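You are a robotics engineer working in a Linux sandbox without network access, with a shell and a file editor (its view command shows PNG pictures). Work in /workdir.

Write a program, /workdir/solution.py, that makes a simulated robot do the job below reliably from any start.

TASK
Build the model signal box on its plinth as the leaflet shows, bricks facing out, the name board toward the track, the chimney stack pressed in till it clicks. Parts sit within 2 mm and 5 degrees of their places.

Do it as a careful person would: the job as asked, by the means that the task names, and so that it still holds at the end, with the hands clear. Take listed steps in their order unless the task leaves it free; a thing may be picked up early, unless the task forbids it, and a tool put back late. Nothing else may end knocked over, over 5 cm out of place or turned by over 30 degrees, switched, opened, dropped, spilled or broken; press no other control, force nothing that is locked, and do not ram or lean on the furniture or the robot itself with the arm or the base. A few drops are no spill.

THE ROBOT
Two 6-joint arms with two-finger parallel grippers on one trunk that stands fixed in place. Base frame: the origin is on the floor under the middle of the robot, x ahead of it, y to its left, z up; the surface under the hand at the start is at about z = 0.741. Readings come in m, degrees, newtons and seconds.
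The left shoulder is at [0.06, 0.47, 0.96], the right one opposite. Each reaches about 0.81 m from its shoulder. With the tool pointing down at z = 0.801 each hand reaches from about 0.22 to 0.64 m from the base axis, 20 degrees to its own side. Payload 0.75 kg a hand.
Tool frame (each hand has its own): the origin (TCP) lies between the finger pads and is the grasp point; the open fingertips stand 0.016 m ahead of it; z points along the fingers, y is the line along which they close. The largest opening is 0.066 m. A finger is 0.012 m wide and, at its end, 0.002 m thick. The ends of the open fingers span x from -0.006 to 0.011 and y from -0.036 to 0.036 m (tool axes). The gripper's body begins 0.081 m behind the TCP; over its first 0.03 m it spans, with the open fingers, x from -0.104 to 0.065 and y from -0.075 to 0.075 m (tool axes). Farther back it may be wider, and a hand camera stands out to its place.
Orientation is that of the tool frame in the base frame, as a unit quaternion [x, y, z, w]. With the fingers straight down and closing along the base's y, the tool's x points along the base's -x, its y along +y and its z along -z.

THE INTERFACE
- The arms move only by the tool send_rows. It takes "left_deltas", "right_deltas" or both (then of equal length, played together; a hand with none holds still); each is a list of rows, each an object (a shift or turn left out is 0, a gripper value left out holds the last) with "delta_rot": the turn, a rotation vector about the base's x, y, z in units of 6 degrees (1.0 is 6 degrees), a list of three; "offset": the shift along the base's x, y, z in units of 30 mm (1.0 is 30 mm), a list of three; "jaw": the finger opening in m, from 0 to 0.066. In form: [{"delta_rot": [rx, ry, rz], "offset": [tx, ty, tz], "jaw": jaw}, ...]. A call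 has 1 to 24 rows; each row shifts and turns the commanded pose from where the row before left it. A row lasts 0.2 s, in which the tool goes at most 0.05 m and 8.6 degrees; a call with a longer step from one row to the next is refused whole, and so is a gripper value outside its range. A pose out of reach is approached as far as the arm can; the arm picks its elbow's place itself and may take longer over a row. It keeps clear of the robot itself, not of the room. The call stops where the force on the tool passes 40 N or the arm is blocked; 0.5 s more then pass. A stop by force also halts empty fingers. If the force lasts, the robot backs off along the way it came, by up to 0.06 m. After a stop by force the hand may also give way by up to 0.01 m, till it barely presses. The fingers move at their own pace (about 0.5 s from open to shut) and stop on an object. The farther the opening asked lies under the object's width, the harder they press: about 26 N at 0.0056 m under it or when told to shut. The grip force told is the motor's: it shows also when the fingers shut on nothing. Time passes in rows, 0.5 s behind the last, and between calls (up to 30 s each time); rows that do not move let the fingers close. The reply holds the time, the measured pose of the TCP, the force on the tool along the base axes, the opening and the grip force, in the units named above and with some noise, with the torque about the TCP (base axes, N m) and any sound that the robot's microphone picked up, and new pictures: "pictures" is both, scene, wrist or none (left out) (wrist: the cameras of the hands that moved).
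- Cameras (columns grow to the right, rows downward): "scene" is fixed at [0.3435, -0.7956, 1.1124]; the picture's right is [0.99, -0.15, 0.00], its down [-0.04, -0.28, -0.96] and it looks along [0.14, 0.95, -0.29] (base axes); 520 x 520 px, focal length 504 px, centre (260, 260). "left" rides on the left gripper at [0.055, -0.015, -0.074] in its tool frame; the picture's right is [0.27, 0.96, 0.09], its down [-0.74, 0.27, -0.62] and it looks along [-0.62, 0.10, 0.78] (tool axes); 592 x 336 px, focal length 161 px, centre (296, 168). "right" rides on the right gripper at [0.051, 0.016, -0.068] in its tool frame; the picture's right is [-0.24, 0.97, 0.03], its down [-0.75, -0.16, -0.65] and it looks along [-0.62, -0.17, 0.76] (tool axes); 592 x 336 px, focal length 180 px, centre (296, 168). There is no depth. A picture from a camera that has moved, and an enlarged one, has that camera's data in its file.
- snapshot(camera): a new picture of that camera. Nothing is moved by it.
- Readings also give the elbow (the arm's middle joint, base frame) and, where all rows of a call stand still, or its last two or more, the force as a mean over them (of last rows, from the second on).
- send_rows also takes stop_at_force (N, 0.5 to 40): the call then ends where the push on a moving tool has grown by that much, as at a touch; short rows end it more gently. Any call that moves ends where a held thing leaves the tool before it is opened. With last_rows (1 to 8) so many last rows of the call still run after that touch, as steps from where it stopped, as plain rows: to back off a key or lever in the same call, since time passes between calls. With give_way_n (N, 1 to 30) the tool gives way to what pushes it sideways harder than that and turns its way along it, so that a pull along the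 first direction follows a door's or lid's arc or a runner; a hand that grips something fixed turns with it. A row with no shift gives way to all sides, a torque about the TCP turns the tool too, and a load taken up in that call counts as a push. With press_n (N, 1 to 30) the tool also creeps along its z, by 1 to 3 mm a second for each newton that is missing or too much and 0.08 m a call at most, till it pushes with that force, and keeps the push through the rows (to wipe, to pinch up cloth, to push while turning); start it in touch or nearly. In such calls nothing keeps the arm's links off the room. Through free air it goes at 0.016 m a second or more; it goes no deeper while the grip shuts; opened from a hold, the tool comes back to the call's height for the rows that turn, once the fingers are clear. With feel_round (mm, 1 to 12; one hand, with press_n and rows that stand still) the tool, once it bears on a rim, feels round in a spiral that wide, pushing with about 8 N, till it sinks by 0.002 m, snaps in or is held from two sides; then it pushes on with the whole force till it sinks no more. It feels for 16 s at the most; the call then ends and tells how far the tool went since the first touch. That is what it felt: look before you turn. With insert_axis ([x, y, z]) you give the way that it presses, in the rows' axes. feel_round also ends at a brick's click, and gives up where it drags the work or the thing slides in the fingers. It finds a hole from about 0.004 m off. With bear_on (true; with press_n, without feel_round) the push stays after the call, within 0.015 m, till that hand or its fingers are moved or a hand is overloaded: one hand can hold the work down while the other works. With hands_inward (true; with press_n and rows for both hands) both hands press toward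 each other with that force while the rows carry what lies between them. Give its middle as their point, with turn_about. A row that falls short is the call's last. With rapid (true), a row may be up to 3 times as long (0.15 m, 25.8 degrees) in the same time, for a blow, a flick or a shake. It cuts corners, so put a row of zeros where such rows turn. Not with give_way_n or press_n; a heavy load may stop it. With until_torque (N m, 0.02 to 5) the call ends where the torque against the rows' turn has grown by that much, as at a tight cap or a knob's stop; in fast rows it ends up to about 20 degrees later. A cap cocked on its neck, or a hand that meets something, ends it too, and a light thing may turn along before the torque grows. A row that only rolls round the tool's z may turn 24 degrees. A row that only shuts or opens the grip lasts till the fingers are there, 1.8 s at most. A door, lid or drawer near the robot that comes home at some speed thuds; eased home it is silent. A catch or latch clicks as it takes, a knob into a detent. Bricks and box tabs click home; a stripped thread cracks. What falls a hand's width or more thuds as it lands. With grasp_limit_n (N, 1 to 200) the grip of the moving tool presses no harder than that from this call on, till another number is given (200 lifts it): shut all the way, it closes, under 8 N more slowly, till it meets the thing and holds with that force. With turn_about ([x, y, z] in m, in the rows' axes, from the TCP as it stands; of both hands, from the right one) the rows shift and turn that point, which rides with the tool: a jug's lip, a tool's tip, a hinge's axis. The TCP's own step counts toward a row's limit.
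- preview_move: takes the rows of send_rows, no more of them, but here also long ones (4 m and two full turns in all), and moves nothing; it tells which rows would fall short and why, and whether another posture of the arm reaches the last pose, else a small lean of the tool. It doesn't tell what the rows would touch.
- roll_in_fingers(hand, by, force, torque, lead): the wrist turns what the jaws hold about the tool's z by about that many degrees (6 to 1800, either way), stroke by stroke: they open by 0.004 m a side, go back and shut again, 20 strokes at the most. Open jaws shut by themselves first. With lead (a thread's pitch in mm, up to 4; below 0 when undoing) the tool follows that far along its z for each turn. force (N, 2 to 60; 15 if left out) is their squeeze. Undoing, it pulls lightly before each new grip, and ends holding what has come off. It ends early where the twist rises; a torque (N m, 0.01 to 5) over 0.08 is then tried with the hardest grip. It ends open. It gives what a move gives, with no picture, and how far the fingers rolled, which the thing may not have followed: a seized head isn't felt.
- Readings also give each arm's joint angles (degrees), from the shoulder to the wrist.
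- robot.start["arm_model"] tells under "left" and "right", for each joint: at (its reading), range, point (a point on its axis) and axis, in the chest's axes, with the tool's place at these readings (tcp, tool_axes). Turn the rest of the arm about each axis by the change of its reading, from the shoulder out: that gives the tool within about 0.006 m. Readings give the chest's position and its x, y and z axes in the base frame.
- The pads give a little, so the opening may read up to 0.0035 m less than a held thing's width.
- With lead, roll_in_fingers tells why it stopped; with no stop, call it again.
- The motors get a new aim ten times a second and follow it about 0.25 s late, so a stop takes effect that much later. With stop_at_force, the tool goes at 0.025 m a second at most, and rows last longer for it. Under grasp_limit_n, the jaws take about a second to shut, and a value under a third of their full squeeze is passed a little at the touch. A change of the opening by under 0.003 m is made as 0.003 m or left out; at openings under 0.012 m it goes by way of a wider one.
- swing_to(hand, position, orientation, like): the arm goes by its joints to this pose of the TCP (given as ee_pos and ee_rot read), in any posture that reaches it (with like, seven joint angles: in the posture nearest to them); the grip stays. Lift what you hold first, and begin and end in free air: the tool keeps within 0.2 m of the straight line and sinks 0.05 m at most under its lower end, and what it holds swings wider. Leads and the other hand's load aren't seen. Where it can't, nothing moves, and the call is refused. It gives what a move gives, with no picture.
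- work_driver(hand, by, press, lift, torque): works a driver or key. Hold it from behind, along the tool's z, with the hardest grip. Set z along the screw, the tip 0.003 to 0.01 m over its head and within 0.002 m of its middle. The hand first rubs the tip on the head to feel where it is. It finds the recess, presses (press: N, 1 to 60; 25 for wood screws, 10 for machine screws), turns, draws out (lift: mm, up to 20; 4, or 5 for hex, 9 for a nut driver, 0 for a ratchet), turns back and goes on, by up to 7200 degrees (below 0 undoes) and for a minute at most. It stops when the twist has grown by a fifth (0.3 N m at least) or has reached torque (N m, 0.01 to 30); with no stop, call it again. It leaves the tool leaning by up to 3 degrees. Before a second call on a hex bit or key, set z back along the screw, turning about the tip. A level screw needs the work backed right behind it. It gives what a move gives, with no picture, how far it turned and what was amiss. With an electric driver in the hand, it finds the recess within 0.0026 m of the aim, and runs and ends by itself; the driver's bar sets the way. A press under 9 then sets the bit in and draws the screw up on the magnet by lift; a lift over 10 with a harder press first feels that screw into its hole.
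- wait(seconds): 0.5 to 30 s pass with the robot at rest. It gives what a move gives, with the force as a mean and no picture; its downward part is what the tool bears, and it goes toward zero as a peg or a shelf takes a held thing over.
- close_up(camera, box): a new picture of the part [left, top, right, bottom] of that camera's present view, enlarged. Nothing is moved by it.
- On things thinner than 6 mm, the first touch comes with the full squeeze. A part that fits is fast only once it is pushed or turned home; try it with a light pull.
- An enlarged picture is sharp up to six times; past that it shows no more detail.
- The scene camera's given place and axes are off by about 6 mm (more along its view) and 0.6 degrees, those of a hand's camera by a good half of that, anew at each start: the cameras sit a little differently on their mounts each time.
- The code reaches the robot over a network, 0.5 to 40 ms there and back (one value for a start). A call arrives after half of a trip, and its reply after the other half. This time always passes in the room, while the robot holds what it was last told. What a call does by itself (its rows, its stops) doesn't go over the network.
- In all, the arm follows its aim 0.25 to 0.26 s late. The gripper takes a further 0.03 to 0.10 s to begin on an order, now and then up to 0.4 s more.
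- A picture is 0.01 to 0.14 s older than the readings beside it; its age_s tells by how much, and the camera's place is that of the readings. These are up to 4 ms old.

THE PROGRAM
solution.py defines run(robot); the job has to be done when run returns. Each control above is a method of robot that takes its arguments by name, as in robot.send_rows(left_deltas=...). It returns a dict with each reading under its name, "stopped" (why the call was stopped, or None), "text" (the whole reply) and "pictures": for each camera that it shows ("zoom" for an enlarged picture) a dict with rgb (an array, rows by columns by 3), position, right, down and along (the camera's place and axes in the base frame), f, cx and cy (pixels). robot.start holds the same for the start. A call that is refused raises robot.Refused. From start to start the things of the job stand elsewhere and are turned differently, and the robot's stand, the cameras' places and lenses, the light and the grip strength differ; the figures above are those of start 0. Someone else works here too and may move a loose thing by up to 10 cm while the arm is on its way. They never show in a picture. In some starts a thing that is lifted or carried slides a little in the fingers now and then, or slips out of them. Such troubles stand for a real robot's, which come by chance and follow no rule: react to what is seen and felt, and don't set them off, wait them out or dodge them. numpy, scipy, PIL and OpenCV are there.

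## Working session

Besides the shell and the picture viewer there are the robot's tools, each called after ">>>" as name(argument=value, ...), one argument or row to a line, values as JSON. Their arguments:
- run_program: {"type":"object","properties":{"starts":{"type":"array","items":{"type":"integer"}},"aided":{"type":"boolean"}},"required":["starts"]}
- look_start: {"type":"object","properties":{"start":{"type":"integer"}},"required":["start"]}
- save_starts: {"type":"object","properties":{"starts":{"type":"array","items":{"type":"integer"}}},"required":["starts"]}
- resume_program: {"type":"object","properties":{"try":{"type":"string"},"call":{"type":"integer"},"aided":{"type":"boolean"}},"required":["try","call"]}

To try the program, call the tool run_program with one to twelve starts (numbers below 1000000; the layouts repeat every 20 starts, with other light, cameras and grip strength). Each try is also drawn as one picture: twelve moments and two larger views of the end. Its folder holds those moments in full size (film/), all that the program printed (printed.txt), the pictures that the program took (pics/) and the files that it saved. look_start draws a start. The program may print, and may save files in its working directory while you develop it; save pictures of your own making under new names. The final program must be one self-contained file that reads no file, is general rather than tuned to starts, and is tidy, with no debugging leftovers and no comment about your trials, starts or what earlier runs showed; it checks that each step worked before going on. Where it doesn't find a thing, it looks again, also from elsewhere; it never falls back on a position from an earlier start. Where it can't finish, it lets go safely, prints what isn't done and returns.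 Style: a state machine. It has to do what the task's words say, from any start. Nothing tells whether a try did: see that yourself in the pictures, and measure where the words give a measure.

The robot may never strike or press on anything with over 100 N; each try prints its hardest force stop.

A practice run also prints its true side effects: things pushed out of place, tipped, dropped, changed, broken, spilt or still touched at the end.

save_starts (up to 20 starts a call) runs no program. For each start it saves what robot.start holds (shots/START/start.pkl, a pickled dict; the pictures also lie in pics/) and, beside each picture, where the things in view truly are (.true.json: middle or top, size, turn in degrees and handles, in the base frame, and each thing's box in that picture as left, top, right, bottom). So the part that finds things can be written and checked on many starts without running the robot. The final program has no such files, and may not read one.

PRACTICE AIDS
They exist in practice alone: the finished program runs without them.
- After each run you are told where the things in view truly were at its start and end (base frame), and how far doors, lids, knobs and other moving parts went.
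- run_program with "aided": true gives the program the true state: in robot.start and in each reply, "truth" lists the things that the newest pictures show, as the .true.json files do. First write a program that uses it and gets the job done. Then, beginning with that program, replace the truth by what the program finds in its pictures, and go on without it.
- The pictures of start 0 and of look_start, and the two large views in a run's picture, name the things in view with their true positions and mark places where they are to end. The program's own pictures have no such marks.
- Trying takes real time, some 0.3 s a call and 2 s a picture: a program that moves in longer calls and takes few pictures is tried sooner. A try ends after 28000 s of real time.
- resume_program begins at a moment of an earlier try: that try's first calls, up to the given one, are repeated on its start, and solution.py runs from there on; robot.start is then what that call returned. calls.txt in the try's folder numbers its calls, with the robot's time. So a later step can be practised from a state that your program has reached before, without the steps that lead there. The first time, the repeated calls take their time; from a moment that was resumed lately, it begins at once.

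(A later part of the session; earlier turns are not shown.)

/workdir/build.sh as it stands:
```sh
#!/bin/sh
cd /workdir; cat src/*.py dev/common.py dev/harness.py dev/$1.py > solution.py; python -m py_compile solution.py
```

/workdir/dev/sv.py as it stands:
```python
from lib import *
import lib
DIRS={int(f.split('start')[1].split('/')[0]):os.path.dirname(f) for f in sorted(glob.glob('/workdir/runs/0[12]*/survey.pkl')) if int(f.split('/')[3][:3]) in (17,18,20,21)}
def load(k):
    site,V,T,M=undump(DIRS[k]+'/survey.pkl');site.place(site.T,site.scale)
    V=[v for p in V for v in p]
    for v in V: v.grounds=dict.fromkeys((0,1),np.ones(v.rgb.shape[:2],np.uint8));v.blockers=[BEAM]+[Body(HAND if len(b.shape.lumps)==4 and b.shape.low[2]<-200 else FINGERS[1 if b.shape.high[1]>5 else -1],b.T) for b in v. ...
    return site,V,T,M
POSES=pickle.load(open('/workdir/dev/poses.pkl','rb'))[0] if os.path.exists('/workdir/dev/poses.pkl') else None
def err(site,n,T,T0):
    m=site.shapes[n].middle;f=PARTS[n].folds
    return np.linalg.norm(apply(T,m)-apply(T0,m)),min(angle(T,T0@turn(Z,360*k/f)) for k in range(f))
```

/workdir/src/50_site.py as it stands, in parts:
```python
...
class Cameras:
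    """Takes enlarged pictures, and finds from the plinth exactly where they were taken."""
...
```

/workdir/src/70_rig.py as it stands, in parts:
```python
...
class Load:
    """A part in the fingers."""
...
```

```bash
cd /workdir && cat src/75_find.py src/90_job.py
```

```text
class Finder:
    """Keeps what is known of the parts' and the plinth's poses in line with the pictures."""

    PATCHES = [(x, y, 0) for x in (-340, -170, 0, 170, 340) for y in (-50, 140)]
    SIDES = np.array([(-0.3, -0.6, 1), (0.4, 0.4, 1)])
    EASIEST_FIRST = ('roof', 'floor', 'cabin', 'stairs', 'lever frame', 'stove', 'two-window wall', 'flue wall',
                     'desk', 'door wall', 'chimney', 'one-window wall')
    SURE, FAIR = 1.3, 0.92    # qualities of a match
    SLIDING = (20, 20, 0.01, 0.01, 0.01, 8)

    def __init__(self, rig):
        self.rig, self.site, self.cameras = rig, rig.site, rig.cameras
        self.last_seen = {}      # of the parts that have been lost
        self.plainness = {}      # how well the scene camera has shown each part where it now is

    def views_of(self, points, distance, directions, past=()):
        return [self.cameras.close_on('scene', points),
                *(self.rig.look_at(points, direction, distance, past) for direction in directions)]

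    # The loose parts

    def note(self, name, T):
        self.site.parts[name] = Body(self.site.shapes[name], T)
        self.plainness[name] = -1

    def lose(self, name, body):
        self.site.parts.pop(name, None)
        self.last_seen[name] = np.r_[body.middle[:2], self.site.T[2, 3]]

    def take_stock(self):
        """Has the scene camera look whether anything has been moved."""
        site = self.site
        self.rig.park_all()
        self.find_plinth()
        for name in [name for name in site.parts if name not in site.built]:
            body = site.parts[name]
            view = self.cameras.close_on('scene', body.surroundings(30))
            wobble = grid(facing(body.middle, view.T[:3, 2]), 4, 1)
            plainness = scan([view], [body], [STILL], wobble, 1.2, site.bodies(but=name))[0][0]
            trace('  stock', name, plainness, self.plainness[name])
            if plainness < self.plainness[name] - 0.25:
                self.lose(name, body)
            self.plainness[name] = plainness

    def survey(self, needed):
        """Looks for the parts that have been lost round where they were. For those that are needed, it goes on
        to look everywhere, and then again from other sides."""
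        site = self.site
        while self.last_seen:
            self._seek(self._overview([self.last_seen.popitem()[1]], 135, self.SIDES))
        for sides in (self.SIDES, self.SIDES * (-2, 1, 1)):
            if set(needed) - set(site.parts):
                self._seek(self._overview(apply(site.T, self.PATCHES), 105, sides))

    def _overview(self, centres, half, sides):
        corners = list(itertools.product((-half, half), (-half, half), (-10, 30)))
        return [view for centre in centres for view in self.views_of(centre + corners, 300, sides @ self.site.T[:3, :3].T)]

    def _seek(self, views):
        """Looks in these views for all the parts that are missing; at a doubtful one, it looks closely."""
        site = self.site
        wanted = [name for name in self.EASIEST_FIRST if name not in site.parts]
        while wanted:
            name, search = wanted[0], Search(site, views, site.bodies())
            spots, twins = search.spots(name, 8), self._twins(name, wanted)
            for _ in range(3):
                match = first = search.match(name, spots, twins)
                if 0.45 < match.quality < self.SURE:
                    match = self._examine(match.name, match.T, [name, *twins])
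                trace('seek', name, match.name, first.quality, match.quality, apply(inv(site.T), match.T[:3, 3]))
                spots = [spot for spot in spots if Body(site.shapes[name], first.T).distance(spot[None])[0] > 12]
                if match.quality > self.FAIR:
                    self.note(name := match.name, match.T)
                    self.last_seen.pop(name, None)
                if name in site.parts or not spots:
                    break
            wanted.remove(name)

    @staticmethod
    def _twins(name, others):
        return [other for other in others if other != name and PARTS[other].foot == PARTS[name].foot]

    def _examine(self, name, T, twins):
        """The best match in close views of both faces of a part that is thought to be at this pose."""
        site, body = self.site, Body(self.site.shapes[name], T)
        face = unit(T[:3, 1] * (1, 1, 0) + 0.01 * X)
        directions = [Z + sign * (0.9 * face + 0.35 * np.cross(Z, face)) for sign in (1, -1)]
        past = [other for other in site.building if other.distance(body.middle[None])[0] > 30]
        views = self.views_of(body.surroundings(18), 140 + body.shape.radius, directions, past)
        search = Search(site, views, site.bodies(but=name))
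        match = search.match(name, [body.middle], twins, hunches=[T])
        if match.quality < self.SURE - 0.2:
            match = max(match, search.match(name, [body.middle], twins, Search.LEANS))
        show('examine', views, [Body(site.shapes[match.name], match.T)], site.bodies(but=name))
        return match

    def inspect(self, name):
        """Makes sure that a part is the one it was taken for, and finds just how it lies."""
        site = self.site
        twins = self._twins(name, set(site.parts) - set(site.built))
        match = self._examine(name, site.parts[name].T, twins)
        if match.name != name and match.quality > self.FAIR:
            elsewhere = site.parts[match.name].T
            self.note(match.name, match.T)
            self.note(name, elsewhere)
            match = self._examine(name, elsewhere, twins)
        trace('inspect', name, match.name, match.quality, tw(inv(site.parts[name].T) @ match.T))
        if match.name != name or match.quality < self.FAIR:
            self.lose(name, site.parts[name])
            raise Trouble(f'the {name} is not where it was')
        self.note(name, match.T)

    def refine(self, name, views, reach):
        """Corrects the pose of a loose part as the last of the views has it, and tells whether it is there."""
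        body, others = self.site.parts[name], self.site.bodies(but=name)
        found = scan(views, [body], [STILL], grid(shift(body.middle), reach, 1, range(-6, 7, 3)), 1.2, others)
        freedoms = [Freedom([body], shift(body.middle), (reach, reach, 0.7, 2, 2, 8)), *unsteady(views[:-1], 0.5)]
        fit = best_fit([STILL, found[0][1]], views, [body], others, freedoms)
        body.T = fit.motion @ body.T
        share, score = fit.share_of(views[-1]), sweep(views[-1:], [body], STILL[None], 1.2, others)[0]
        trace('refine', name, share, score, fit.x[0] * [1, 1, 1, 57, 57, 57])
        show('refine', views, [body], others)
        return share + score > 0.68

    # The building

    def _follow_slide(self, view, others):
        """Follows the building, which slides easily, in a view of the scene camera."""
        building, anchor = self.site.building, self.site.plinth.T
        terms = [view], building, others, [Freedom(building, anchor, self.SLIDING)], (12, 8, 5, 3, 2)
        fit = best_fit(nudges(anchor, 4)[:5], *terms)
        if fit.share < 0.7:
            found = scan([view], building[:1], grid(anchor, 0, 1, range(-36, 37, 12)), grid(anchor, 110, 3, range(-6, 6, 2)),
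                         3, [*building, *others])
            far = best_fit(nudges(anchor, 4)[:5] @ found[0][1], *terms)
            fit = far if far.share > fit.share + 0.08 else fit
        trace('  slide', fit.share, fit.x[0, [0, 1, 5]] * [1, 1, 57])
        if fit.share > 0.55:
            for body in building:
                body.T = fit.motion @ body.T

    def find_plinth(self):
        site = self.site
        self._follow_slide(self.cameras.close_on('scene', site.plinth.surroundings(60)),
                           [body for body in site.bodies() if body not in site.building])

    def views_at_seat(self, worker, points):
        """Views of these points, which lie at the building, from all the cameras that are in place."""
        wider = np.r_[points, self.site.ground_floor]
        others = ['scene', self.rig.watcher.name] if self.rig.watcher else ['scene']
        return [self.cameras.close_on(worker.name, points), *(self.cameras.close_on(name, wider) for name in others)]

    def _correct(self, view, motion):
        view.move(motion)
        if arm := self.rig.arms.get(view.camera):
            arm.bias = motion @ arm.bias

    def track(self, views, others):
        """Follows the plinth, and the storeys within their play. Corrects the views and the arms by the building."""
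        site, anchor = self.site, self.site.seat('floor')
        for view in sorted(views, key=lambda view: view.camera != 'scene'):
            if view.camera == 'scene':
                self._follow_slide(view, others)
            elif (share := Fit([view], site.building, others, unsteady([view]), (8, 5, 3, 2)).share) < 0.85:
                anew = self.cameras.register([view], site.building, (4, 0.7), others)
                if anew.share > max(share + 0.04, 0.6) and anew.tally()[0] > 50:
                    trace('   anew', view.camera, share, anew.share, apply(anew.motion, anchor[:3, 3]) - anchor[:3, 3])
                    self._correct(view, inv(anew.motion))
        plays = [Freedom(site.stack(name), site.parts[name].T, (0.5, 0.5, 0.1, 0.1, 0.1, 0.5)) for name in site.storeys]
        fit = Fit(views, site.building, others, [Freedom(site.building, anchor, self.SLIDING), *plays, *unsteady(views)],
                  (8, 5, 3, 2))
        trace('slid', fit.share, fit.x[0, [0, 1, 5]] * [1, 1, 57], *(x for v in views for x in (fit.share_of(v), apply(fit.motion_of(v), anchor[:3, 3]) - anchor[:3, 3])), 'plays', *(tw(inv(site.seat(n)) @ site.parts[n].T)[:3] for n in site.storeys))
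        if fit.share < 0.55:
            show('lost', views, site.building)
            raise Trouble('the plinth is not to be seen clearly')
        for body in site.building:
            body.T = fit.motion_of(body) @ body.T
        for view in views:
            if fit.share_of(view) > 0.55:
                self._correct(view, fit.motion_of(view))

    def seated(self, name, worker=None):
        """Looks whether a part that was let go in its seat does sit there: from where the hands are if one has
        just worked there, else from new places."""
        site, body = self.site, self.site.parts[name]
        points = np.r_[body.surroundings(12), site.ground_floor[4:]]
        if worker:
            views = self.views_at_seat(worker, points)
        else:
            views = self.views_of(points, 230, np.array([(-0.7, -1, 0.8), (0.9, -0.5, 0.8)]) @ site.T[:3, :3].T)
        self.track(views, [body])
        others, seat = site.bodies(but=name), site.seat(name)
        body.T = min((seat @ turn(Z, 360 * k / PARTS[name].folds) for k in range(PARTS[name].folds)),
                     key=lambda T: angle(T, body.T))
        lifts = np.arange(0, PARTS[name].depth + 2, 0.7)
        found = scan(views, [body], grid(seat, 0, 1, lifts=lifts[::6]), grid(seat, 1, 1, lifts=lifts[:6]), 1, others)
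        fit = best_fit([found[0][1], STILL], views, [body], others, [Freedom([body], body.T, (1, 1, 5, 3, 3, 2))])
        off = np.linalg.norm(apply(fit.motion, body.middle) - body.middle)
        body.T = fit.motion @ body.T
        score = sweep(views, [body], STILL[None], 1, others)[0]
        trace('SEATED', name, fit.share, score, fit.x[0] * [1, 1, 1, 57, 57, 57])
        show('seated', views, [body, *others[1:]])
        return fit.share > 0.5 and off < 1.9 and angle(fit.motion, STILL) < 4.5


# ---------------------------------------------------------------------------------------------
# The job
# ---------------------------------------------------------------------------------------------

class State(enum.Enum):
    CALIBRATE = enum.auto()
    SURVEY = enum.auto()
    INSPECT = enum.auto()
    PICK = enum.auto()
    CARRY = enum.auto()
    SET_DOWN = enum.auto()
    HAND_OVER = enum.auto()
    INSERT = enum.auto()
    PRESS = enum.auto()
    CHECK = enum.auto()
    RECOVER = enum.auto()
    FINISH = enum.auto()


class Job:
    """The state machine. Each state is a method that does its step and names the next state."""

    MOST_TROUBLES = 8    # with any one part

    def __init__(self, robot):
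        self.site = Site()
        self.rig = Rig(robot, self.site)
        self.finder = Finder(self.rig)
        self.hands = Hands(self.rig, self.finder)
        self.planner = self.step = self.worker = None
        self.troubles = 0

    @property
    def name(self):
        """The part whose turn it is."""
        return next((name for name in PARTS if name not in self.site.built), None)

    @property
    def clicked(self):
        return any(arm.clicks for arm in self.rig.arms.values())

    def run(self, state=State.CALIBRATE):
        while state:
            watch(self, state)
            try:
                state = getattr(self, state.name.lower())()
            except Trouble as trouble:
                print(f'{state.name}: {trouble}')
                trace('TROUBLE', trouble)
                self.troubles += 1
                if state is State.FINISH:
                    break
                state = State.RECOVER if self.troubles < self.MOST_TROUBLES else State.FINISH
        missing = [name for name in PARTS if name not in self.site.built]
        print('Not done: ' + ', '.join(missing) if missing else 'The signal box is built.')

    def calibrate(self):
        self.rig.calibrate()
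        self.finder.survey(PARTS)
        return State.SURVEY

    def survey(self):
        self.finder.take_stock()
        self.finder.survey([self.name])
        if self.name not in self.site.parts:
            self.troubles += 2
            raise Trouble(f'the {self.name} is nowhere to be seen')
        return State.INSPECT

    def inspect(self):
        self.finder.inspect(self.name)
        self.planner = Planner(self.site, self.rig.arms.values(), self.name)
        self.step = self.planner.plan(self.site.parts[self.name].T)
        if not self.step:
            raise Trouble(f'neither hand can take the {self.name}')
        trace('=====', self.name, self.step.arm.name, self.step.cost, 'lean', np.degrees(np.arccos(-self.step.pick[2, 2])), 'cant', np.degrees(np.arcsin(self.step.pick[2, 1])), (inv(self.site.parts[self.name].T) @ self.step.pick)[:3, 3])
        return State.PICK

    def pick(self):
        fallen = self.name in WALLS and self.site.parts[self.name].T[2, 1] > 0.5
        self.hands.pick(self.name, self.step, self.troubles % 2 == 0)
        if fallen:
            self.hands.show_face()
        return State.CARRY

    def carry(self):
        """Decides where the part goes from the grasp that it has come to be in."""
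        load = self.rig.load
        hold = load.arm, inv(load.grip), load.width
        self.step = None if load.failures > 1 else cheapest(self.planner.ways(*hold))
        if not self.step or self.step.cost > Planner.FAIR:
            self.step = cheapest([self.step, self.planner.stopover(*hold)])
        if not self.step or self.step.cost > 2 * Planner.FAIR:
            self.step = cheapest([self.step, self.planner.meeting(*hold)])
        if not self.step:
            raise Trouble(f'the {self.name} can not be put anywhere as it is held')
        trace('carry', type(self.step).__name__, self.step.cost)
        return {Way: State.INSERT, Stopover: State.SET_DOWN, Meeting: State.HAND_OVER}[type(self.step)]

    def set_down(self):
        self.hands.set_down(self.step.T)
        return State.INSPECT

    def hand_over(self):
        self.hands.hand_over(self.step)
        return State.CARRY

    def insert(self):
        load = self.rig.load
        ways, self.worker = self.planner.ways(load.arm, inv(load.grip), load.width), load.arm
        for arm in self.rig.arms.values():
            arm.clicks = 0
        Insertion(self.hands, ways[0]).hover()
        for attempt in range(6):
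            way = ways[attempt // 2 % len(ways)]
            trace('-- attempt', attempt, way.corner, way.shortfall, len(ways))
            if Insertion(self.hands, way).attempt():
                self.hands.release(self.site.seat(self.name) @ way.fold, Planner.RELEASE)
                return State.PRESS if self.name == 'chimney' else State.CHECK
        raise Trouble(f'the {self.name} does not go in')

    def press(self):
        for hardest in (20, 28, 36):
            self.worker = self.hands.press(self.name, hardest)
            if self.clicked:
                return State.CHECK
        raise Trouble(f'the {self.name} does not click')

    def check(self):
        if not (self.finder.seated(self.name, self.worker) or self.finder.seated(self.name)):
            raise Trouble(f'the {self.name} does not sit right')
        self.site.built.append(self.name)
        self.troubles = 0
        return State.SURVEY if self.name else State.FINISH

    def recover(self):
        load = self.rig.load
        if not self.rig.calibrated:
            return State.CALIBRATE
        if load:
            self.hands.rise(load.arm)
            load.arm.grip(0)
            if load.held:
                load.failures += 1
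                self.finder.find_plinth()
                self.hands.measure_aloft()
                self.planner = Planner(self.site, self.rig.arms.values(), self.name)
                return State.CARRY
            self.finder.lose(load.name, load.body)
            self.rig.load = None
        self.rig.park_all()
        for arm in self.rig.arms.values():
            arm.grip(WIDE_OPEN)
        return State.SURVEY

    def finish(self):
        load = self.rig.load
        if load and load.held and (stopover := self.planner.stopover(load.arm, inv(load.grip), load.width)):
            self.hands.set_down(stopover.T)
        self.rig.park_all()


def run(robot):
    Job(robot).run()
```

```bash
cd /workdir && cat src/80_hands.py; cat dev/t23.py dev/e6.py
```

```text
# ---------------------------------------------------------------------------------------------
# Handling the parts
# ---------------------------------------------------------------------------------------------

class Hands:
    """Picks parts up, measures them in the fingers and puts them down."""

    def __init__(self, rig, finder):
        self.rig, self.site, self.cameras, self.finder = rig, rig.site, rig.cameras, finder

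    def _approach(self, arm, body, orientation):
        """Brings the arm's camera near a body, with the tool turned like that."""
        relief = self.site.relief()
        for distance in range(int(110 + body.shape.radius), 400, 15):
            tool = arm.sight_pose(body.middle, orientation, distance)
            if self.rig.room_at(arm, tool, relief):
                return self.rig.travel(arm, tool)
        self.rig.travel(arm, shift(Z * 70) @ orientation)

    @staticmethod
    def _lower(arm, tool, heights):
        """Comes down to these heights above a pose, learning the arm's lag at each."""
        for height in heights:
            goal = shift(Z * height) @ tool
            arm.follow([goal], pace=max(apart(arm.tool, goal) / 6, 1.5), learn=min(height / 20, 0.6))
            trace('lower', height, tw(inv(shift(goal[:3, 3])) @ arm.tool @ inv(pose(goal[:3, :3]))), arm.lift)

    @staticmethod
    def rise(arm):
        start = arm.tool
        arm.follow([shift(Z * 25) @ start], pace=4, rest=0)
        arm.follow([shift(Z * 70) @ start], pace=10)

    @staticmethod
    def _close(plan, T):
        """Shuts the fingers on a part at that pose and tells whether they have it; if not, they open again."""
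        plan.arm.grip(0)
        trace('closed', plan.arm.opening, plan.width)
        widest = plan.width + 3.5 + angle(squaring(plan.arm.tool, T), STILL) / 2
        if min(0.8 * plan.width, plan.width - 2.2) < plan.arm.opening < widest:
            return True
        plan.arm.grip(plan.opening)
        return False

    def pick(self, name, plan, wary):
        """Takes the part. If wary, it gives up at the least doubt that the part is still in its place."""
        arm, body = plan.arm, self.site.parts[name]
        taking = inv(body.T) @ plan.pick
        self._approach(arm, body, plan.pick)
        arm.grip(WIDE_OPEN)
        first = self.cameras.close_on(arm.name, body.surroundings(10))
        if not self.finder.refine(name, [first], 8) and wary:
            raise Trouble(f'the {name} is no longer where it was')
        self.rig.travel(arm, shift(Z * 45) @ body.T @ taking)
        self._lower(arm, body.T @ taking, (28,))
        if not self.finder.refine(name, [first, self.cameras.close_on(arm.name, body.surroundings(6))], 2) and wary:
            raise Trouble(f'the {name} is no longer where it was')
        arm.grip(plan.opening)
        self._lower(arm, body.T @ taking, (16, 6, 0))
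        if not self._close(plan, body.T):
            self.rise(arm)
            raise Trouble(f'the fingers did not close on the {name}')
        self.rig.load = Load(arm, name, body.shape, arm.opening + 1, inv(arm.tool) @ body.T)
        del self.site.parts[name]
        self.rise(arm)
        self.measure_aloft()
        trace('grip vs plan', tw(self.rig.load.grip @ taking), 'askew', angle(squaring(STILL, self.rig.load.grip), STILL))

    def _measure(self, views, spread, doubt):
        """Corrects the pose of the part in the fingers, in which it may have slid and turned. Tells whether
        the views show that clearly."""
        load = self.rig.load
        if not load.held:
            raise Trouble(f'the {load.name} has slipped out of the fingers')
        body, pinch = load.body, load.arm.tool @ shift(-Z * 4) @ turn(X, -90)
        if load.askew:
            starts = [start @ squaring(load.arm.tool, body.T, share) for share in np.linspace(0, 1, 5)
                      for start in grid(pinch, 0, 1, range(-16, 17, 8))]
            body = body.moved(scan(views, [body], starts, grid(pinch, 5, 1, (-3, 0, 3), (-1.5, 0, 1.5)), 1.2)[0][1])
        terms = views, [body], self.site.bodies(), [Freedom([body], pinch, spread), *unsteady(views[1:], doubt)]
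        fit = best_fit(nudges(pinch, spread[0]), *terms)
        for enough, reach, turns in ((0.8, 6, range(-8, 9, 8)), (0.65, 16, range(-88, 89, 8))):
            if fit.share < enough:
                found = scan(views, [body], grid(pinch, 0, 1, turns), grid(pinch, reach, 1, (-3, 0, 3)), 1.2)
                fit = best_fit([fit.motion, *(motion for _, motion in found[:3])], *terms)
        trace('measure', fit.share, np.array([fit.share_of(v) for v in views]), sweep(views, [body.moved(fit.motion)], STILL[None], 1.2, self.site.bodies())[0], fit.x[0] * [1, 1, 1, 57, 57, 57])
        show('held', [v.moved(fit.motion_of(v)) for v in views], [body.moved(fit.motion), *self.site.building])
        if fit.share > 0.52:
            load.grip = inv(load.arm.tool) @ fit.motion @ body.T
        return fit.share > 0.52

    def measure_aloft(self):
        load = self.rig.load
        self._measure([self.cameras.close_on(camera, load.body.surroundings(8)) for camera in (load.arm.name, 'scene')],
                      (2, 2, 1.5, 3, 3, 5), 1.5)

    def show_face(self):
        """Turns the outer face of the held wall toward the scene camera, which tells its top from its foot."""
        rig, load = self.rig, self.rig.load
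        poses = held_aloft(self.site, load.shape, inv(load.grip))
        showing = poses[:, :3, 1] @ unit(self.site.board.middle - self.cameras.scene_pose[:3, 3])
        rig.travel(load.arm, load.tool_for(poses[np.argmin(Planner.strain(load.arm, load.tool_for(poses)) - 12 * showing)]))
        self.measure_aloft()
        views, qualities = [self.cameras.close_on('scene', load.body.surroundings(8))], []
        flips = STILL, about(load.shape.middle * Z, turn(Y, 180))
        for body in (Body(load.shape, load.body.T @ flip) for flip in flips):
            fit = best_fit(nudges(body.T, 2), views, [body], [], [Freedom([body], shift(body.middle), np.full(6, 1.5))])
            qualities.append(fit.share + sweep(views, [body.moved(fit.motion)], STILL[None], 0.8, blend=(1, 1))[0])
        load.grip = load.grip @ flips[np.argmax(qualities)]
        trace('face', np.array(qualities), showing.max())
        show('face', views, [load.body])

    def measure_at_seat(self):
        """Finds anew where the building stands and how the held part lies against it."""
        load = self.rig.load
        seat = Body(load.shape, self.site.seat(load.name))
        points = np.r_[load.body.surroundings(4), seat.surroundings(25 - seat.shape.radius / 3)]
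        views = self.finder.views_at_seat(load.arm, points)
        self.finder.track(views, [load.body])
        if not self._measure(views, (1.5, 1.5, 0.7, 2, 1, 3), 0.25):
            raise Trouble(f'it is not clear how the {load.name} lies in the fingers')

    def release(self, T, gap):
        """Lets go of the part, which should come to rest at that pose."""
        load = self.rig.load
        load.arm.grip(load.arm.opening + 1 + gap)
        self.rig.load = None
        self.finder.note(load.name, T)
        self.rise(load.arm)
        load.arm.grip(WIDE_OPEN)

    def set_down(self, T):
        load = self.rig.load
        self.rig.travel(load.arm, shift(Z * 45) @ load.tool_for(T))
        self._lower(load.arm, load.tool_for(T), (25,))
        self.measure_aloft()
        self._lower(load.arm, shift(-Z * 0.7) @ load.tool_for(T), (14, 6, 0))
        self.release(T, 8)

    def hand_over(self, meeting):
        rig, load, plan = self.rig, self.rig.load, meeting.taker
        giver, taker, taking = load.arm, plan.arm, inv(meeting.T) @ plan.pick
        rig.travel(giver, load.tool_for(meeting.T))
        self.measure_aloft()
        rig.cross(taker, load.body.T @ taking @ shift(-Z * 110))
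        for short in (60, 35):
            taker.follow([load.body.T @ taking @ shift(-Z * short)], pace=6, learn=0.5)
        body = load.body
        view = self.cameras.close_on(taker.name, body.surroundings(10))
        fit = best_fit(nudges(body.T, 2), [view], [body], [], [Freedom([body], shift(body.middle), np.repeat((2, 0.3), 3))])
        show('meeting', [view], [body.moved(fit.motion)])
        trace('meeting', fit.share, fit.x[0])
        if fit.share > 0.55:
            taker.bias = inv(fit.motion)
        taker.grip(plan.opening)
        for short in (22, 12, 0):
            taker.follow([body.T @ taking @ shift(-Z * short)], pace=2, learn=short / 50)
            trace('reach', tw(inv(body.T @ taking) @ taker.tool))
        leaving = taker
        if self._close(plan, body.T):
            rig.load, leaving = Load(taker, load.name, load.shape, taker.opening + 1, inv(taker.tool) @ body.T), giver
            giver.grip(load.width + 14)
        leaving.follow(between(leaving.tool, leaving.tool @ shift(-Z * 110), 4), pace=8)
        leaving.grip(WIDE_OPEN)
        rig.park(leaving)
        if leaving is taker:
            raise Trouble(f'the other hand did not get hold of the {load.name}')
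        self.measure_aloft()

    def press(self, name, hardest):
        """Pushes straight down on the top of a part with the shut fingers, harder and harder, till it
        clicks. Gives the arm that did it."""
        body = self.site.parts[name]
        top = apply(body.T, Z * body.shape.high[2])
        arm, tool = Planner(self.site, self.rig.arms.values(), name).touch(top)
        touching = inv(shift(top)) @ tool
        self.rig.travel(arm, shift(Z * 40) @ tool)
        self.rig.post_watcher(arm, top[None])
        self._lower(arm, tool, (24,))
        self.finder.seated(name, arm)
        if body.T[2, 2] < 0.98 or apart(body.T, self.site.seat(name)) > PARTS[name].depth:
            raise Trouble(f'the {name} does not stand in its socket')
        arm.grip(0)
        tool = shift(apply(body.T, Z * body.shape.high[2])) @ touching
        for _ in range(4):
            self._lower(arm, tool, (14, 8, 4, -1.5))
            if np.linalg.norm((arm.tool - tool)[:2, 3]) < 1.6:
                arm.bear_down(hardest)
                break
            arm.follow([shift(Z * 22) @ arm.tool], pace=4)
        self.rise(arm)
        arm.grip(WIDE_OPEN)
        return arm


class Insertion:
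    """Feeds the held part into its seat: tilted, one corner first, and only then upright.
    All poses here are in the seat's axes."""

    def __init__(self, hands, way):
        self.hands, self.site, self.load, self.way = hands, hands.site, hands.rig.load, way
        self.name, self.arm, self.part = self.load.name, self.load.arm, PARTS[self.load.name]
        self.rim = self.part.depth * self.site.scale
        self.foot = np.array([(1, 1, 0), (1, -1, 0), (-1, 1, 0), (-1, -1, 0)]) \
            * (*np.multiply(way.corner, self.part.foot), 0) * self.site.scale
        self.onward = np.multiply(way.corner, np.sign(self.part.inset))

    @property
    def now(self):
        return inv(self.site.seat(self.name)) @ self.load.body.T @ inv(self.way.fold)

    @property
    def depths(self):
        """How far each corner of the foot is under the rim; the first is the one that leads."""
        return self.rim - apply(self.now, self.foot)[:, 2]

    @property
    def to_go(self):
        """How far the leading corner still is from the seat's corner, in x and y."""
        return (self.foot[0] - apply(self.now, self.foot[0]))[:2] * self.onward

    def _entry(self, height):
        return entry_pose(self.part, self.site.scale, self.way.corner, height)

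    def _tool_for(self, T):
        return self.load.tool_for(self.site.seat(self.name) @ T @ self.way.fold)

    def _go(self, *poses, pace=1.0, learn=0.0):
        self.arm.follow([self._tool_for(T) for T in poses], pace, learn=learn)
        self._tell('go', poses[-1])

    def _tell(self, tag, T=None):
        trace('  ', tag, tw(self.now)[2:], 'togo', self.to_go, 'depths', self.depths,
              *(() if T is None else ('err', self.now[:3, 3] - T[:3, 3])), 'Fz', self.arm.lift)

    def _look(self):
        self.hands.measure_at_seat()
        self._tell('SEEN')

    def hover(self):
        self.hands.rig.travel(self.arm, self._tool_for(self._entry(32)))
        self.hands.rig.post_watcher(self.arm, apply(self.site.seat(self.name), self.foot + Z * (self.rim + 8)))

    def attempt(self):
        """Tells whether the part got deep enough to be let go; if not, it is lifted out again."""
        self._go(self._entry(18), pace=3, learn=0.7)
        self._go(self._entry(11), pace=2, learn=0.4)
        self._look()
        if self._land() and self._slide_in() and self._sink():
            return True
        self._go(shift(Z * (max(self.depths.max(), 0) + 8)) @ self.now, self._entry(26), pace=2)
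        return False

    def _astray(self):
        return self.depths[0] < 0.6 and (self.to_go < -0.3).any()

    def _land(self):
        for height in (7, 4.5, 2.5):
            self._go(self._entry(height), learn=0.25)
        for height in (-1.2, -2, -2.8):
            if self.depths[0] < 0.8 and not (height < -1.5 and self._astray()):
                self._go(self._entry(height))
        return not self._astray() and (self.to_go < np.abs(self.part.inset) * 1.5 + 1.4).all()

    def _slide_in(self):
        """Nudges the leading corner into the seat's, bearing down lightly, till the whole foot drops in.
        In a direction in which the foot is already caught, the push stays light."""
        for _ in range(3):
            beyond = np.full(2, 0.4)
            for _ in range(4):
                if self.depths.min() > 1 or self._astray():
                    break
                aside = (np.abs(self.part.inset) + beyond) * self.onward
                self._go(shift((*aside, 0)) @ self._entry(-max(self.depths[0], 0) - 1.8), pace=0.5)
                beyond += 0.3 + 0.5 * np.clip(self.to_go, -0.4, 1)
                beyond = np.minimum(beyond, np.where(self.depths[[2, 1]] > 1.5, 1.5, 3))
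            self._look()
            if self.depths.min() > 0.6 or self._astray():
                break
        return self.depths.min() > 0.1

    def _sink(self):
        """Rights the part and lowers it. Where it sticks, the push is eased and its pose measured anew."""
        shortfall, stalls = self.way.shortfall, 0
        while stalls < 3:
            upright, before = angle(self.now, STILL) < 2, self.now[2, 3]
            while True:
                stride = 7 if upright and self.depths.min() > 3 else 4
                goal = max(self.now[2, 3] - stride, shortfall - 0.5)
                self._go(shift(Z * goal), pace=1.5)
                if not upright or goal < shortfall or self.now[2, 3] > goal + 3:
                    break
            self._look()
            if self.now[2, 3] < min(shortfall + 3, self.rim - 2) and angle(self.now, STILL) < 4:
                return True
            if self.depths.min() < 0:
                break
            stalls += self.now[2, 3] > before - 1
        return False
from sv import *
ORDER=['roof','floor','cabin','stairs','lever frame','stove','two-window wall','flue wall','desk','door wall','chimney','one-window wall']
for k in map(int,sys.argv[1:]):
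    site,V,T,M=load(k);out=[];t0=time.time()
    for n in ORDER+ORDER:
        if n in site.parts: continue
        S=Search(site,V,site.bodies());sh=site.shapes[n]
        sp=S.spots(n,8);c=apply(POSES[k,n],sh.middle);d=[np.linalg.norm((s-c)[:2]) for s in sp]
        m=S.match(n,sp,[o for o in PARTS if o!=n and PARTS[o].foot==PARTS[n].foot and o not in site.parts]);n=m.name;e,a=err(site,n,m.T,POSES[k,n])
        site.parts[n]=Body(site.shapes[n],m.T)
        out.append(f'{n[:4]} {np.argmin(d)}:{min(d):.0f} {m.quality:.2f}'+(f' **{e:.0f}/{a:.0f}**' if e>4.5 or a>6 else '')+' |')
    print(k,*out,round(time.time()-t0),__import__('resource').getrusage(0).ru_maxrss>>10,flush=True)
    pickle.dump({n:b.T for n,b in site.parts.items()},open(f'/workdir/dev/found{k}.pkl','wb'))

RESUME=RESUME_STATE=None
def watch(job,state):
    global JOB
    JOB=job;trace('STATE',state.name,job.name,'t',round(time.time()-T0),'cpu',round(time.process_time()-C0),'MB',__import__('resource').getrusage(0).ru_maxrss>>10)
    if state.name in('INSPECT','CARRY','RECOVER','PRESS'): keep(state.name,job,TAP.truth)
    if state.name=='RECOVER' and job.name and TAP.truth: trace('TRUTH',{k:v for k,v in TAP.truth.get(TN.get(job.name,job.name),{}).items() if k in('centre','yaw','tilt')})
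def run(robot):
    global TAP,T0,C0
    T0,C0=time.time(),time.process_time();TAP=Tap(robot)
    try:
        if RESUME:
            job,TAP.truth=undump(RESUME);TAP.n=int(os.path.basename(RESUME)[1:5]);job.planner=Planner(job.site,job.rig.arms.values(),job.name);job.run(State[RESUME_STATE or RESUME.split('/')[-1][6:-4]])
        else: Job(TAP).run()
    except Exception: trace('CRASH',traceback.format_exc());raise
    finally: save_log()
```

```bash
cd /workdir && sed -n 290,310p src/30_vision.py; cat dev/sv.py dev/harness.py dev/lib.py
```

```text
                pull = slopes.T @ (trust * offsets[each, best]) - prior @ self.x.ravel()
                change = np.linalg.solve(self.information, pull)
            self.x = np.array([twist(untwist(step) @ untwist(x)) for step, x in zip(change.reshape(-1, 6), self.x)])
            firsts = np.cumsum([0, *(len(row[0]) for row in rows.values())])[:-1]
            self.tallies = dict(zip(rows, np.add.reduceat(np.c_[weights * (votes[each, best] > 0.1), weights], firsts)))

    def _rows(self, view, body, moved, hiding, reach):
        camera = moved[view]
        outline = Outline(camera, moved[body], (*camera.blockers, *hiding), 12)
        if not len(outline.points):
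            return None
        q = apply(inv(camera.T), outline.points)
        pull = np.c_[outline.across, -np.sum(outline.across * q[:, :2], 1) / q[:, 2]] * (camera.f / q[:, 2:])
        slopes = np.zeros((len(q), len(self.freedoms), 6))
        for k, freedom in enumerate(self.freedoms):
            if sign := (body in freedom.members) - (view in freedom.members):
                local = sign * pull @ camera.T[:3, :3].T @ freedom.anchor[:3, :3]
                slopes[:, k] = np.c_[local, np.cross(apply(inv(freedom.anchor), outline.points), local)]
        return slopes.reshape(len(q), -1), *outline.steps_nearby(view, reach), outline.weights

    def _motions(self):
from lib import *
import lib
DIRS={int(f.split('start')[1].split('/')[0]):os.path.dirname(f) for f in sorted(glob.glob('/workdir/runs/0[12]*/survey.pkl')) if int(f.split('/')[3][:3]) in (17,18,20,21)}
def load(k):
    site,V,T,M=undump(DIRS[k]+'/survey.pkl');site.place(site.T,site.scale)
    V=[v for p in V for v in p]
    for v in V: v.grounds=dict.fromkeys((0,1),np.ones(v.rgb.shape[:2],np.uint8));v.blockers=[BEAM]+[Body(HAND if len(b.shape.lumps)==4 and b.shape.low[2]<-200 else FINGERS[1 if b.shape.high[1]>5 else -1],b.T) for b in v.blockers];v.mask([]);v.balance([site.table,site.board,site.plinth])
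    return site,V,T,M
POSES=pickle.load(open('/workdir/dev/poses.pkl','rb'))[0] if os.path.exists('/workdir/dev/poses.pkl') else None
def err(site,n,T,T0):
    m=site.shapes[n].middle;f=PARTS[n].folds
    return np.linalg.norm(apply(T,m)-apply(T0,m)),min(angle(T,T0@turn(Z,360*k/f)) for k in range(f))

# ---- dev harness
import sys, os, traceback
class Tap:
    def __init__(s,robot,n0=0):
        s.robot=robot;s.start=robot.start;s.Refused=robot.Refused;s.n=n0;s.truth={};s.log=[]
        s.note(robot.start);put(dict(robot.start))
    def note(s,r):
        for t in r.get('truth') or []: s.truth[t['name']]=t
    def __getattr__(s,k):
        f=getattr(s.robot,k)
        def g(**a):
            r=f(**a);s.n+=1;s.note(r);s.last=r
            put((s.n,k,a,{**r,'pictures':{c:{**p,'rgb':cv2.imencode('.png',np.asarray(p['rgb']))[1]} for c,p in (r.get('pictures') or {}).items()}}))
            extra={x:y for x,y in r.items() if x not in KNOWN and not x.startswith(('left','right')) and 'times; it' not in x}
            if extra or r.get('stopped'): trace('REPLY',r.get('stopped'),extra)
            return r
        return g
KNOWN={'stops so far','stopped','text','clock','chest position','chest axes','pictures','arm_model','truth'}
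TAP=None
def fmt(x):
    if isinstance(x,(float,np.floating)): return f'{x:.2f}'
    if isinstance(x,np.ndarray) and x.ndim==1: return '['+' '.join(f'{v:.2f}' for v in x)+']'
    return str(x)
def trace(*a): print(f'#{TAP.n if TAP else 0}',*map(fmt,a),file=open('trace.txt','a') if TAP else None)
class _P(pickle.Pickler):
    def persistent_id(s,o):
        if isinstance(o,Tap): return 'TAP'
        if isinstance(o,type) and o.__module__==__name__ and globals().get(o.__name__) is o: return o.__name__
    def reducer_override(s,o):
        if isinstance(o,View):
            o=copy.copy(o);o._cache={};return o.__reduce_ex__(4)
        if isinstance(o,(Relief,Planner)): return type(None),()
        return NotImplemented
class _U(pickle.Unpickler):
    def persistent_load(s,k): return globals()[k]
import gzip
def dump(o,f):
    with gzip.open(f,'wb',1) as h: _P(h).dump(o)
def undump(f): return _U(gzip.open(f,'rb')).load()
def keep(tag,*o): dump(o,f'k{TAP.n:04d}_{tag}.pkl')
def show(tag,views,bodies,others=()):
    ims=[draw(v,bodies,1,others) for v in views];h=max(i.shape[0] for i in ims)
    cv2.imwrite(f'v{TAP.n:04d}_{tag}.jpg',np.hstack([np.pad(i,((0,h-i.shape[0]),(0,0),(0,0))) for i in ims])[...,::-1])
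def truth_of(name): return TAP.truth[TN.get(name,name)]

class Replay:
    Refused=ValueError
    def __init__(s,d,n=0):
        s.start,log=read_log(d);s.log=[l for l in log if l[0]>n]
    def __getattr__(s,k):
        def g(**a):
            while True:
                if k!='close_up' and s.log[0][1]=='close_up': return s.prev
                n,kk,_,r=s.log.pop(0)
                if kk==k: break
            if k!='close_up': s.prev=r
            TAP.n=n-1
            return {**r,'pictures':{c:{**p,'rgb':cv2.imdecode(p['rgb'],1)} for c,p in r['pictures'].items()}}
        return g
def save_log(): pass
def put(o):
    if not os.getcwd().endswith('/dev'):
        with open('log.pkl','ab') as h: pickle.dump(o,h)
def read_log(d):
    h=open(f'/workdir/runs/{d}/log.pkl','rb');s=pickle.load(h);L=[]
    if isinstance(s,tuple): return s
    while h.peek(1): L.append(pickle.load(h))
    return s,L
import glob,sys,pickle,time,json,os
sys.path.insert(0,'/workdir')
from mont import mont
for f in sorted(glob.glob('/workdir/src/*.py')): exec(compile(open(f).read(),f,'exec'))
exec(open('/workdir/dev/common.py').read())
exec(compile(open('/workdir/dev/harness.py').read(),'harness','exec'))
```

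```bash
cd /workdir/dev && export OMP_NUM_THREADS=1 && (python t23.py 0 1 2 3 > /tmp/s1.txt 2>&1 & python t23.py 4 5 6 7 > /tmp/s2.txt 2>&1; wait); cat /tmp/s1.txt /tmp/s2.txt
```

```text
0 roof 0:1 2.34 | floo 0:1 2.10 | cabi 0:4 1.45 | stai 0:3 1.43 | leve 0:1 1.56 **1/180** | stov 0:2 1.94 | two- 0:2 1.67 | flue 0:2 1.00 | desk 0:1 1.73 | door 2:2 1.44 | chim 0:1 1.74 | one- 0:4 1.19 | 72 432
1 roof 0:2 2.32 | floo 0:0 1.97 | cabi 0:1 1.41 | stai 0:2 1.69 | leve 0:2 1.69 | stov 0:2 1.75 | two- 0:1 1.75 | flue 0:3 1.76 | desk 0:0 1.81 | door 0:2 1.60 | chim 0:5 1.43 | one- 0:2 1.43 | 67 535
2 roof 0:1 2.29 | floo 0:2 2.06 | cabi 0:3 1.62 | stai 0:4 1.47 | leve 0:2 1.57 | stov 0:2 2.20 | two- 0:0 1.67 | flue 0:3 1.84 | desk 0:3 1.98 | door 0:3 1.81 | chim 0:5 1.50 | one- 0:2 1.69 | 72 555
3 roof 0:1 2.31 | floo 0:2 1.98 | cabi 1:10 1.47 | stai 0:1 1.25 | leve 0:0 1.60 | stov 0:1 1.80 | two- 0:4 1.52 | flue 1:3 1.37 | desk 0:1 1.75 | door 4:2 1.38 | chim 0:4 1.24 | one- 1:1 1.36 | 70 576
4 roof 0:1 2.12 | floo 2:6 1.55 | cabi 0:3 1.39 | stai 0:3 1.75 | leve 0:4 1.57 **0/180** | stov 0:1 1.91 | two- 0:2 1.37 | flue 0:5 1.41 | desk 0:3 1.66 | door 1:6 1.06 **4/7** | chim 0:7 1.68 | one- 0:2 1.50 | 66 448
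5 roof 0:2 2.13 | floo 0:1 2.06 | cabi 1:1 1.23 | stai 0:1 1.48 | leve 0:1 1.45 | stov 0:2 1.84 | two- 0:1 1.68 | flue 0:4 1.45 | desk 0:1 1.47 | door 3:3 1.55 | chim 0:1 1.33 | one- 0:1 1.51 | 71 492
6 roof 0:1 2.26 | floo 0:2 1.73 | cabi 0:1 1.41 | stai 0:7 1.60 | leve 0:9 1.71 | stov 0:2 1.98 | two- 0:1 1.67 | flue 0:2 1.76 | desk 0:1 1.75 | door 1:2 1.68 | chim 0:1 1.60 | one- 0:2 1.48 | 69 544
7 roof 0:2 1.94 | floo 0:2 1.51 | cabi 0:2 1.26 | stai 0:4 1.29 | leve 0:2 1.25 | stov 0:3 1.93 **9/23** | two- 0:1 1.30 | flue 0:13 1.23 | desk 0:3 0.95 **7/9** | door 0:2 1.35 | chim 0:7 0.96 | one- 0:3 1.43 | 70 544
```

```bash
cd /workdir/dev && export OMP_NUM_THREADS=1 && (python t23.py 8 9 10 11 12 13 > /tmp/s1.txt 2>&1 & python t23.py 14 15 16 17 18 19 > /tmp/s2.txt 2>&1; wait); cat /tmp/s1.txt /tmp/s2.txt; cat t29.py t30.py
```

```text
8 roof 0:1 2.25 | floo 0:4 1.81 | cabi 0:1 1.56 | stai 0:0 1.65 | leve 0:1 1.31 | stov 0:1 1.91 | two- 0:2 1.41 | flue 0:3 1.78 | desk 0:2 1.81 | door 2:2 1.42 | chim 0:2 1.60 | one- 0:1 1.56 | 73 427
9 roof 0:1 2.13 | floo 0:3 2.02 | cabi 0:1 1.59 | stai 0:1 1.45 | leve 0:1 1.61 | stov 0:2 2.03 | two- 0:1 1.53 | flue 0:1 1.68 | desk 0:2 1.95 | door 0:1 1.53 | chim 0:1 1.61 | one- 0:4 1.75 | 68 544
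10 roof 0:1 2.26 | floo 0:2 1.77 | cabi 0:2 1.47 | stai 0:2 1.45 | leve 0:1 1.70 | stov 0:2 1.91 | two- 0:4 1.59 | flue 0:1 1.22 **3/7** | desk 0:1 1.87 | door 3:1 1.37 | chim 0:4 1.53 | one- 0:1 1.73 | 73 544
11 roof 0:1 2.28 | floo 0:1 1.65 | cabi 0:2 1.47 | stai 0:1 1.57 | leve 1:0 1.50 | stov 0:1 2.00 | two- 0:14 1.66 | flue 0:4 1.78 | desk 0:2 1.53 | door 3:2 1.55 | chim 0:1 1.75 | one- 0:3 1.70 | 69 544
12 roof 0:0 2.26 | floo 0:2 1.97 | cabi 0:3 1.39 | stai 0:1 1.63 | leve 0:1 1.47 | stov 0:0 1.87 | two- 0:1 1.54 | flue 0:1 1.35 | desk 0:2 1.57 | door 2:4 1.23 | chim 0:1 1.64 | one- 0:1 0.97 | 69 544
13 roof 0:2 2.26 | floo 0:2 1.86 | cabi 0:12 1.54 | stai 3:142 0.67 **149/120** | leve 0:2 1.66 | stov 0:1 1.97 | two- 0:1 1.58 | flue 0:3 1.46 | desk 0:1 1.64 | door 5:3 1.36 | chim 0:1 1.56 | one- 0:2 1.44 | 71 544
14 roof 0:2 2.19 | floo 0:6 1.73 | cabi 0:2 1.62 | stai 0:4 1.54 | leve 0:3 1.47 | stov 0:1 1.80 | two- 0:3 1.25 | flue 0:1 1.53 | desk 1:1 1.27 | door 1:2 1.20 | chim 0:1 1.57 | one- 0:1 1.68 | 78 447
15 roof 0:2 2.27 | floo 0:3 1.95 | cabi 0:2 1.57 | stai 0:1 1.53 | leve 0:1 1.53 **3/180** | stov 0:1 2.14 | two- 0:2 1.44 | flue 0:3 1.10 | desk 0:1 1.31 | door 1:1 1.41 | chim 0:4 1.40 | one- 0:2 1.19 | 73 532
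16 roof 0:1 2.25 | floo 0:2 2.01 | cabi 0:2 1.55 | stai 0:1 1.58 | leve 0:1 1.57 | stov 0:1 1.85 | two- 0:2 1.60 | flue 0:2 1.72 | desk 0:0 1.76 | door 0:2 1.53 | chim 0:7 1.60 | one- 0:0 1.56 | 71 541
17 roof 0:1 2.16 | floo 0:5 1.98 | cabi 0:1 1.32 | stai 0:1 1.48 | leve 0:0 1.49 | stov 0:3 2.06 | two- 0:2 1.52 | flue 0:2 1.27 | desk 1:1 1.45 | door 1:2 1.61 | chim 0:1 1.56 | one- 0:1 1.44 | 67 563
18 roof 0:1 2.25 | floo 0:0 2.08 | cabi 0:1 1.37 | stai 0:3 1.68 | leve 0:1 1.50 | stov 0:1 1.91 | two- 0:2 1.61 | flue 0:4 1.51 | desk 0:1 1.38 | door 1:1 1.47 | chim 0:6 1.48 | one- 0:5 1.53 | 69 563
19 roof 0:1 2.16 | floo 0:5 1.78 | cabi 0:1 1.61 | stai 1:5 1.60 | leve 0:1 1.65 | stov 0:1 1.74 | two- 0:3 1.44 | flue 0:3 1.22 **132/89** | desk 0:1 1.67 | door 0:1 1.23 | chim 0:6 1.31 | one- 0:5 1.41 | 71 563
from sv import *
def loadi(f):
    site,V,n,t,M=undump(f);pT=site.plinth.T;site.place(site.T,site.scale);site.plinth.T=pT
    site.parts={m:Body(site.shapes[m],b.T) for m,b in site.parts.items()}
    for v in V: v.grounds=np.dstack([np.ones_like(v.free)]*3)*np.float32([1,1,0]);v.blockers=[Body(HAND if len(b.shape.lumps)==4 and b.shape.low[2]<-200 else FINGERS[1 if b.shape.high[1]>5 else -1],b.T) for b in v.blockers];v.mask([]);v.balance([site.table,site.board,site.plinth])
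    return site,V,n,t,M
CONF={'desk':['chimney','stove'],'chimney':['desk','stove'],'stove':['desk','chimney'],'door wall':['desk','stairs'],'one-window wall':['desk','flue wall'],'flue wall':['one-window wall','floor'],'two-window wall':['door wall','cabin'],'stairs':['door wall'],'lever frame':['stove'],'floor':['flue wall'],'roof':['floor'],'cabin':['stairs']}
if __name__=='__main__':
 for k in map(int,sys.argv[1:]):
    out=[];seen=set();t0=time.time()
    for f in sorted(glob.glob(DIRS[k]+'/inspect*.pkl')):
        site,V,n,t,M=loadi(f)
        if n in seen: continue
        seen.add(n);T0=POSES[k,n];c=apply(T0,site.shapes[n].middle)
        if np.linalg.norm(apply(M,np.array(t['centre'])*1000)-c)>12: continue
        S=Search(site,V,site.bodies(but=n));m=S.match(n,[c+[2,-2,0]],[o for o in PARTS if o!=n and PARTS[o].foot==PARTS[n].foot]);e,a=err(site,n,m.T,T0)
        out.append(f'{n[:4]} {m.quality:.2f}'+(f' **{e:.0f}/{a:.0f}**' if e>4.5 or a>6 else '')+(' **TWIN**' if m.name!=n else '')+' ('+' '.join(f'{S.match(o,[c],[]).quality:.1f}' for o in CONF[n])+')')
    print(k,*out,round(time.time()-t0),flush=True)
from t29 import *
ims=[]
for a in sys.argv[1:]:
    k,q=a.split(':');k=int(k)
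    for f in sorted(glob.glob(DIRS[k]+'/inspect*.pkl')):
        site,V,n,t,M=loadi(f)
        if not n.startswith(q): continue
        T0=POSES[k,n];c=apply(T0,site.shapes[n].middle)
        S=Search(site,V,site.bodies(but=n));m=S.match(n,[c],[]);b=Body(site.shapes[n],m.T)
        print(k,n,m.quality,err(site,n,m.T,T0),'yaw',np.degrees(np.arctan2(m.T[1,0],m.T[0,0])),t['yaw'],t['tilt'],[sweep(m.views,[Body(b.shape,T)],STILL[None],.8,S.known,(1,0))[0].round(3) for T in (m.T,m.T@turn(Z,180))])
        ims+=[cv2.resize(draw(v,[b],1,[]),(592,336)) for v in V];break
mont(ims,'/tmp/a.png',3,.85)
```

```bash
cd /workdir && for s in 22 24 25 27 37; do grep STATE runs/023_start$s/trace.txt | tail -1; done; ./build.sh e6; free -m; df -h /workdir | tail -1
```

```text
#1122 STATE FINISH None t 2107 cpu 289 MB 445
#1464 STATE FINISH None t 2807 cpu 402 MB 613
#1283 STATE FINISH None t 2414 cpu 265 MB 466
#1952 STATE FINISH None t 4746 cpu 579 MB 1322
#790 STATE FINISH flue wall t 1585 cpu 254 MB 684
               total        used        free      shared  buff/cache   available
Mem:            3984         399        3237          13         595        3584
Swap:              0           0           0
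/dev/vda        252G   13G   69G  16% /
```

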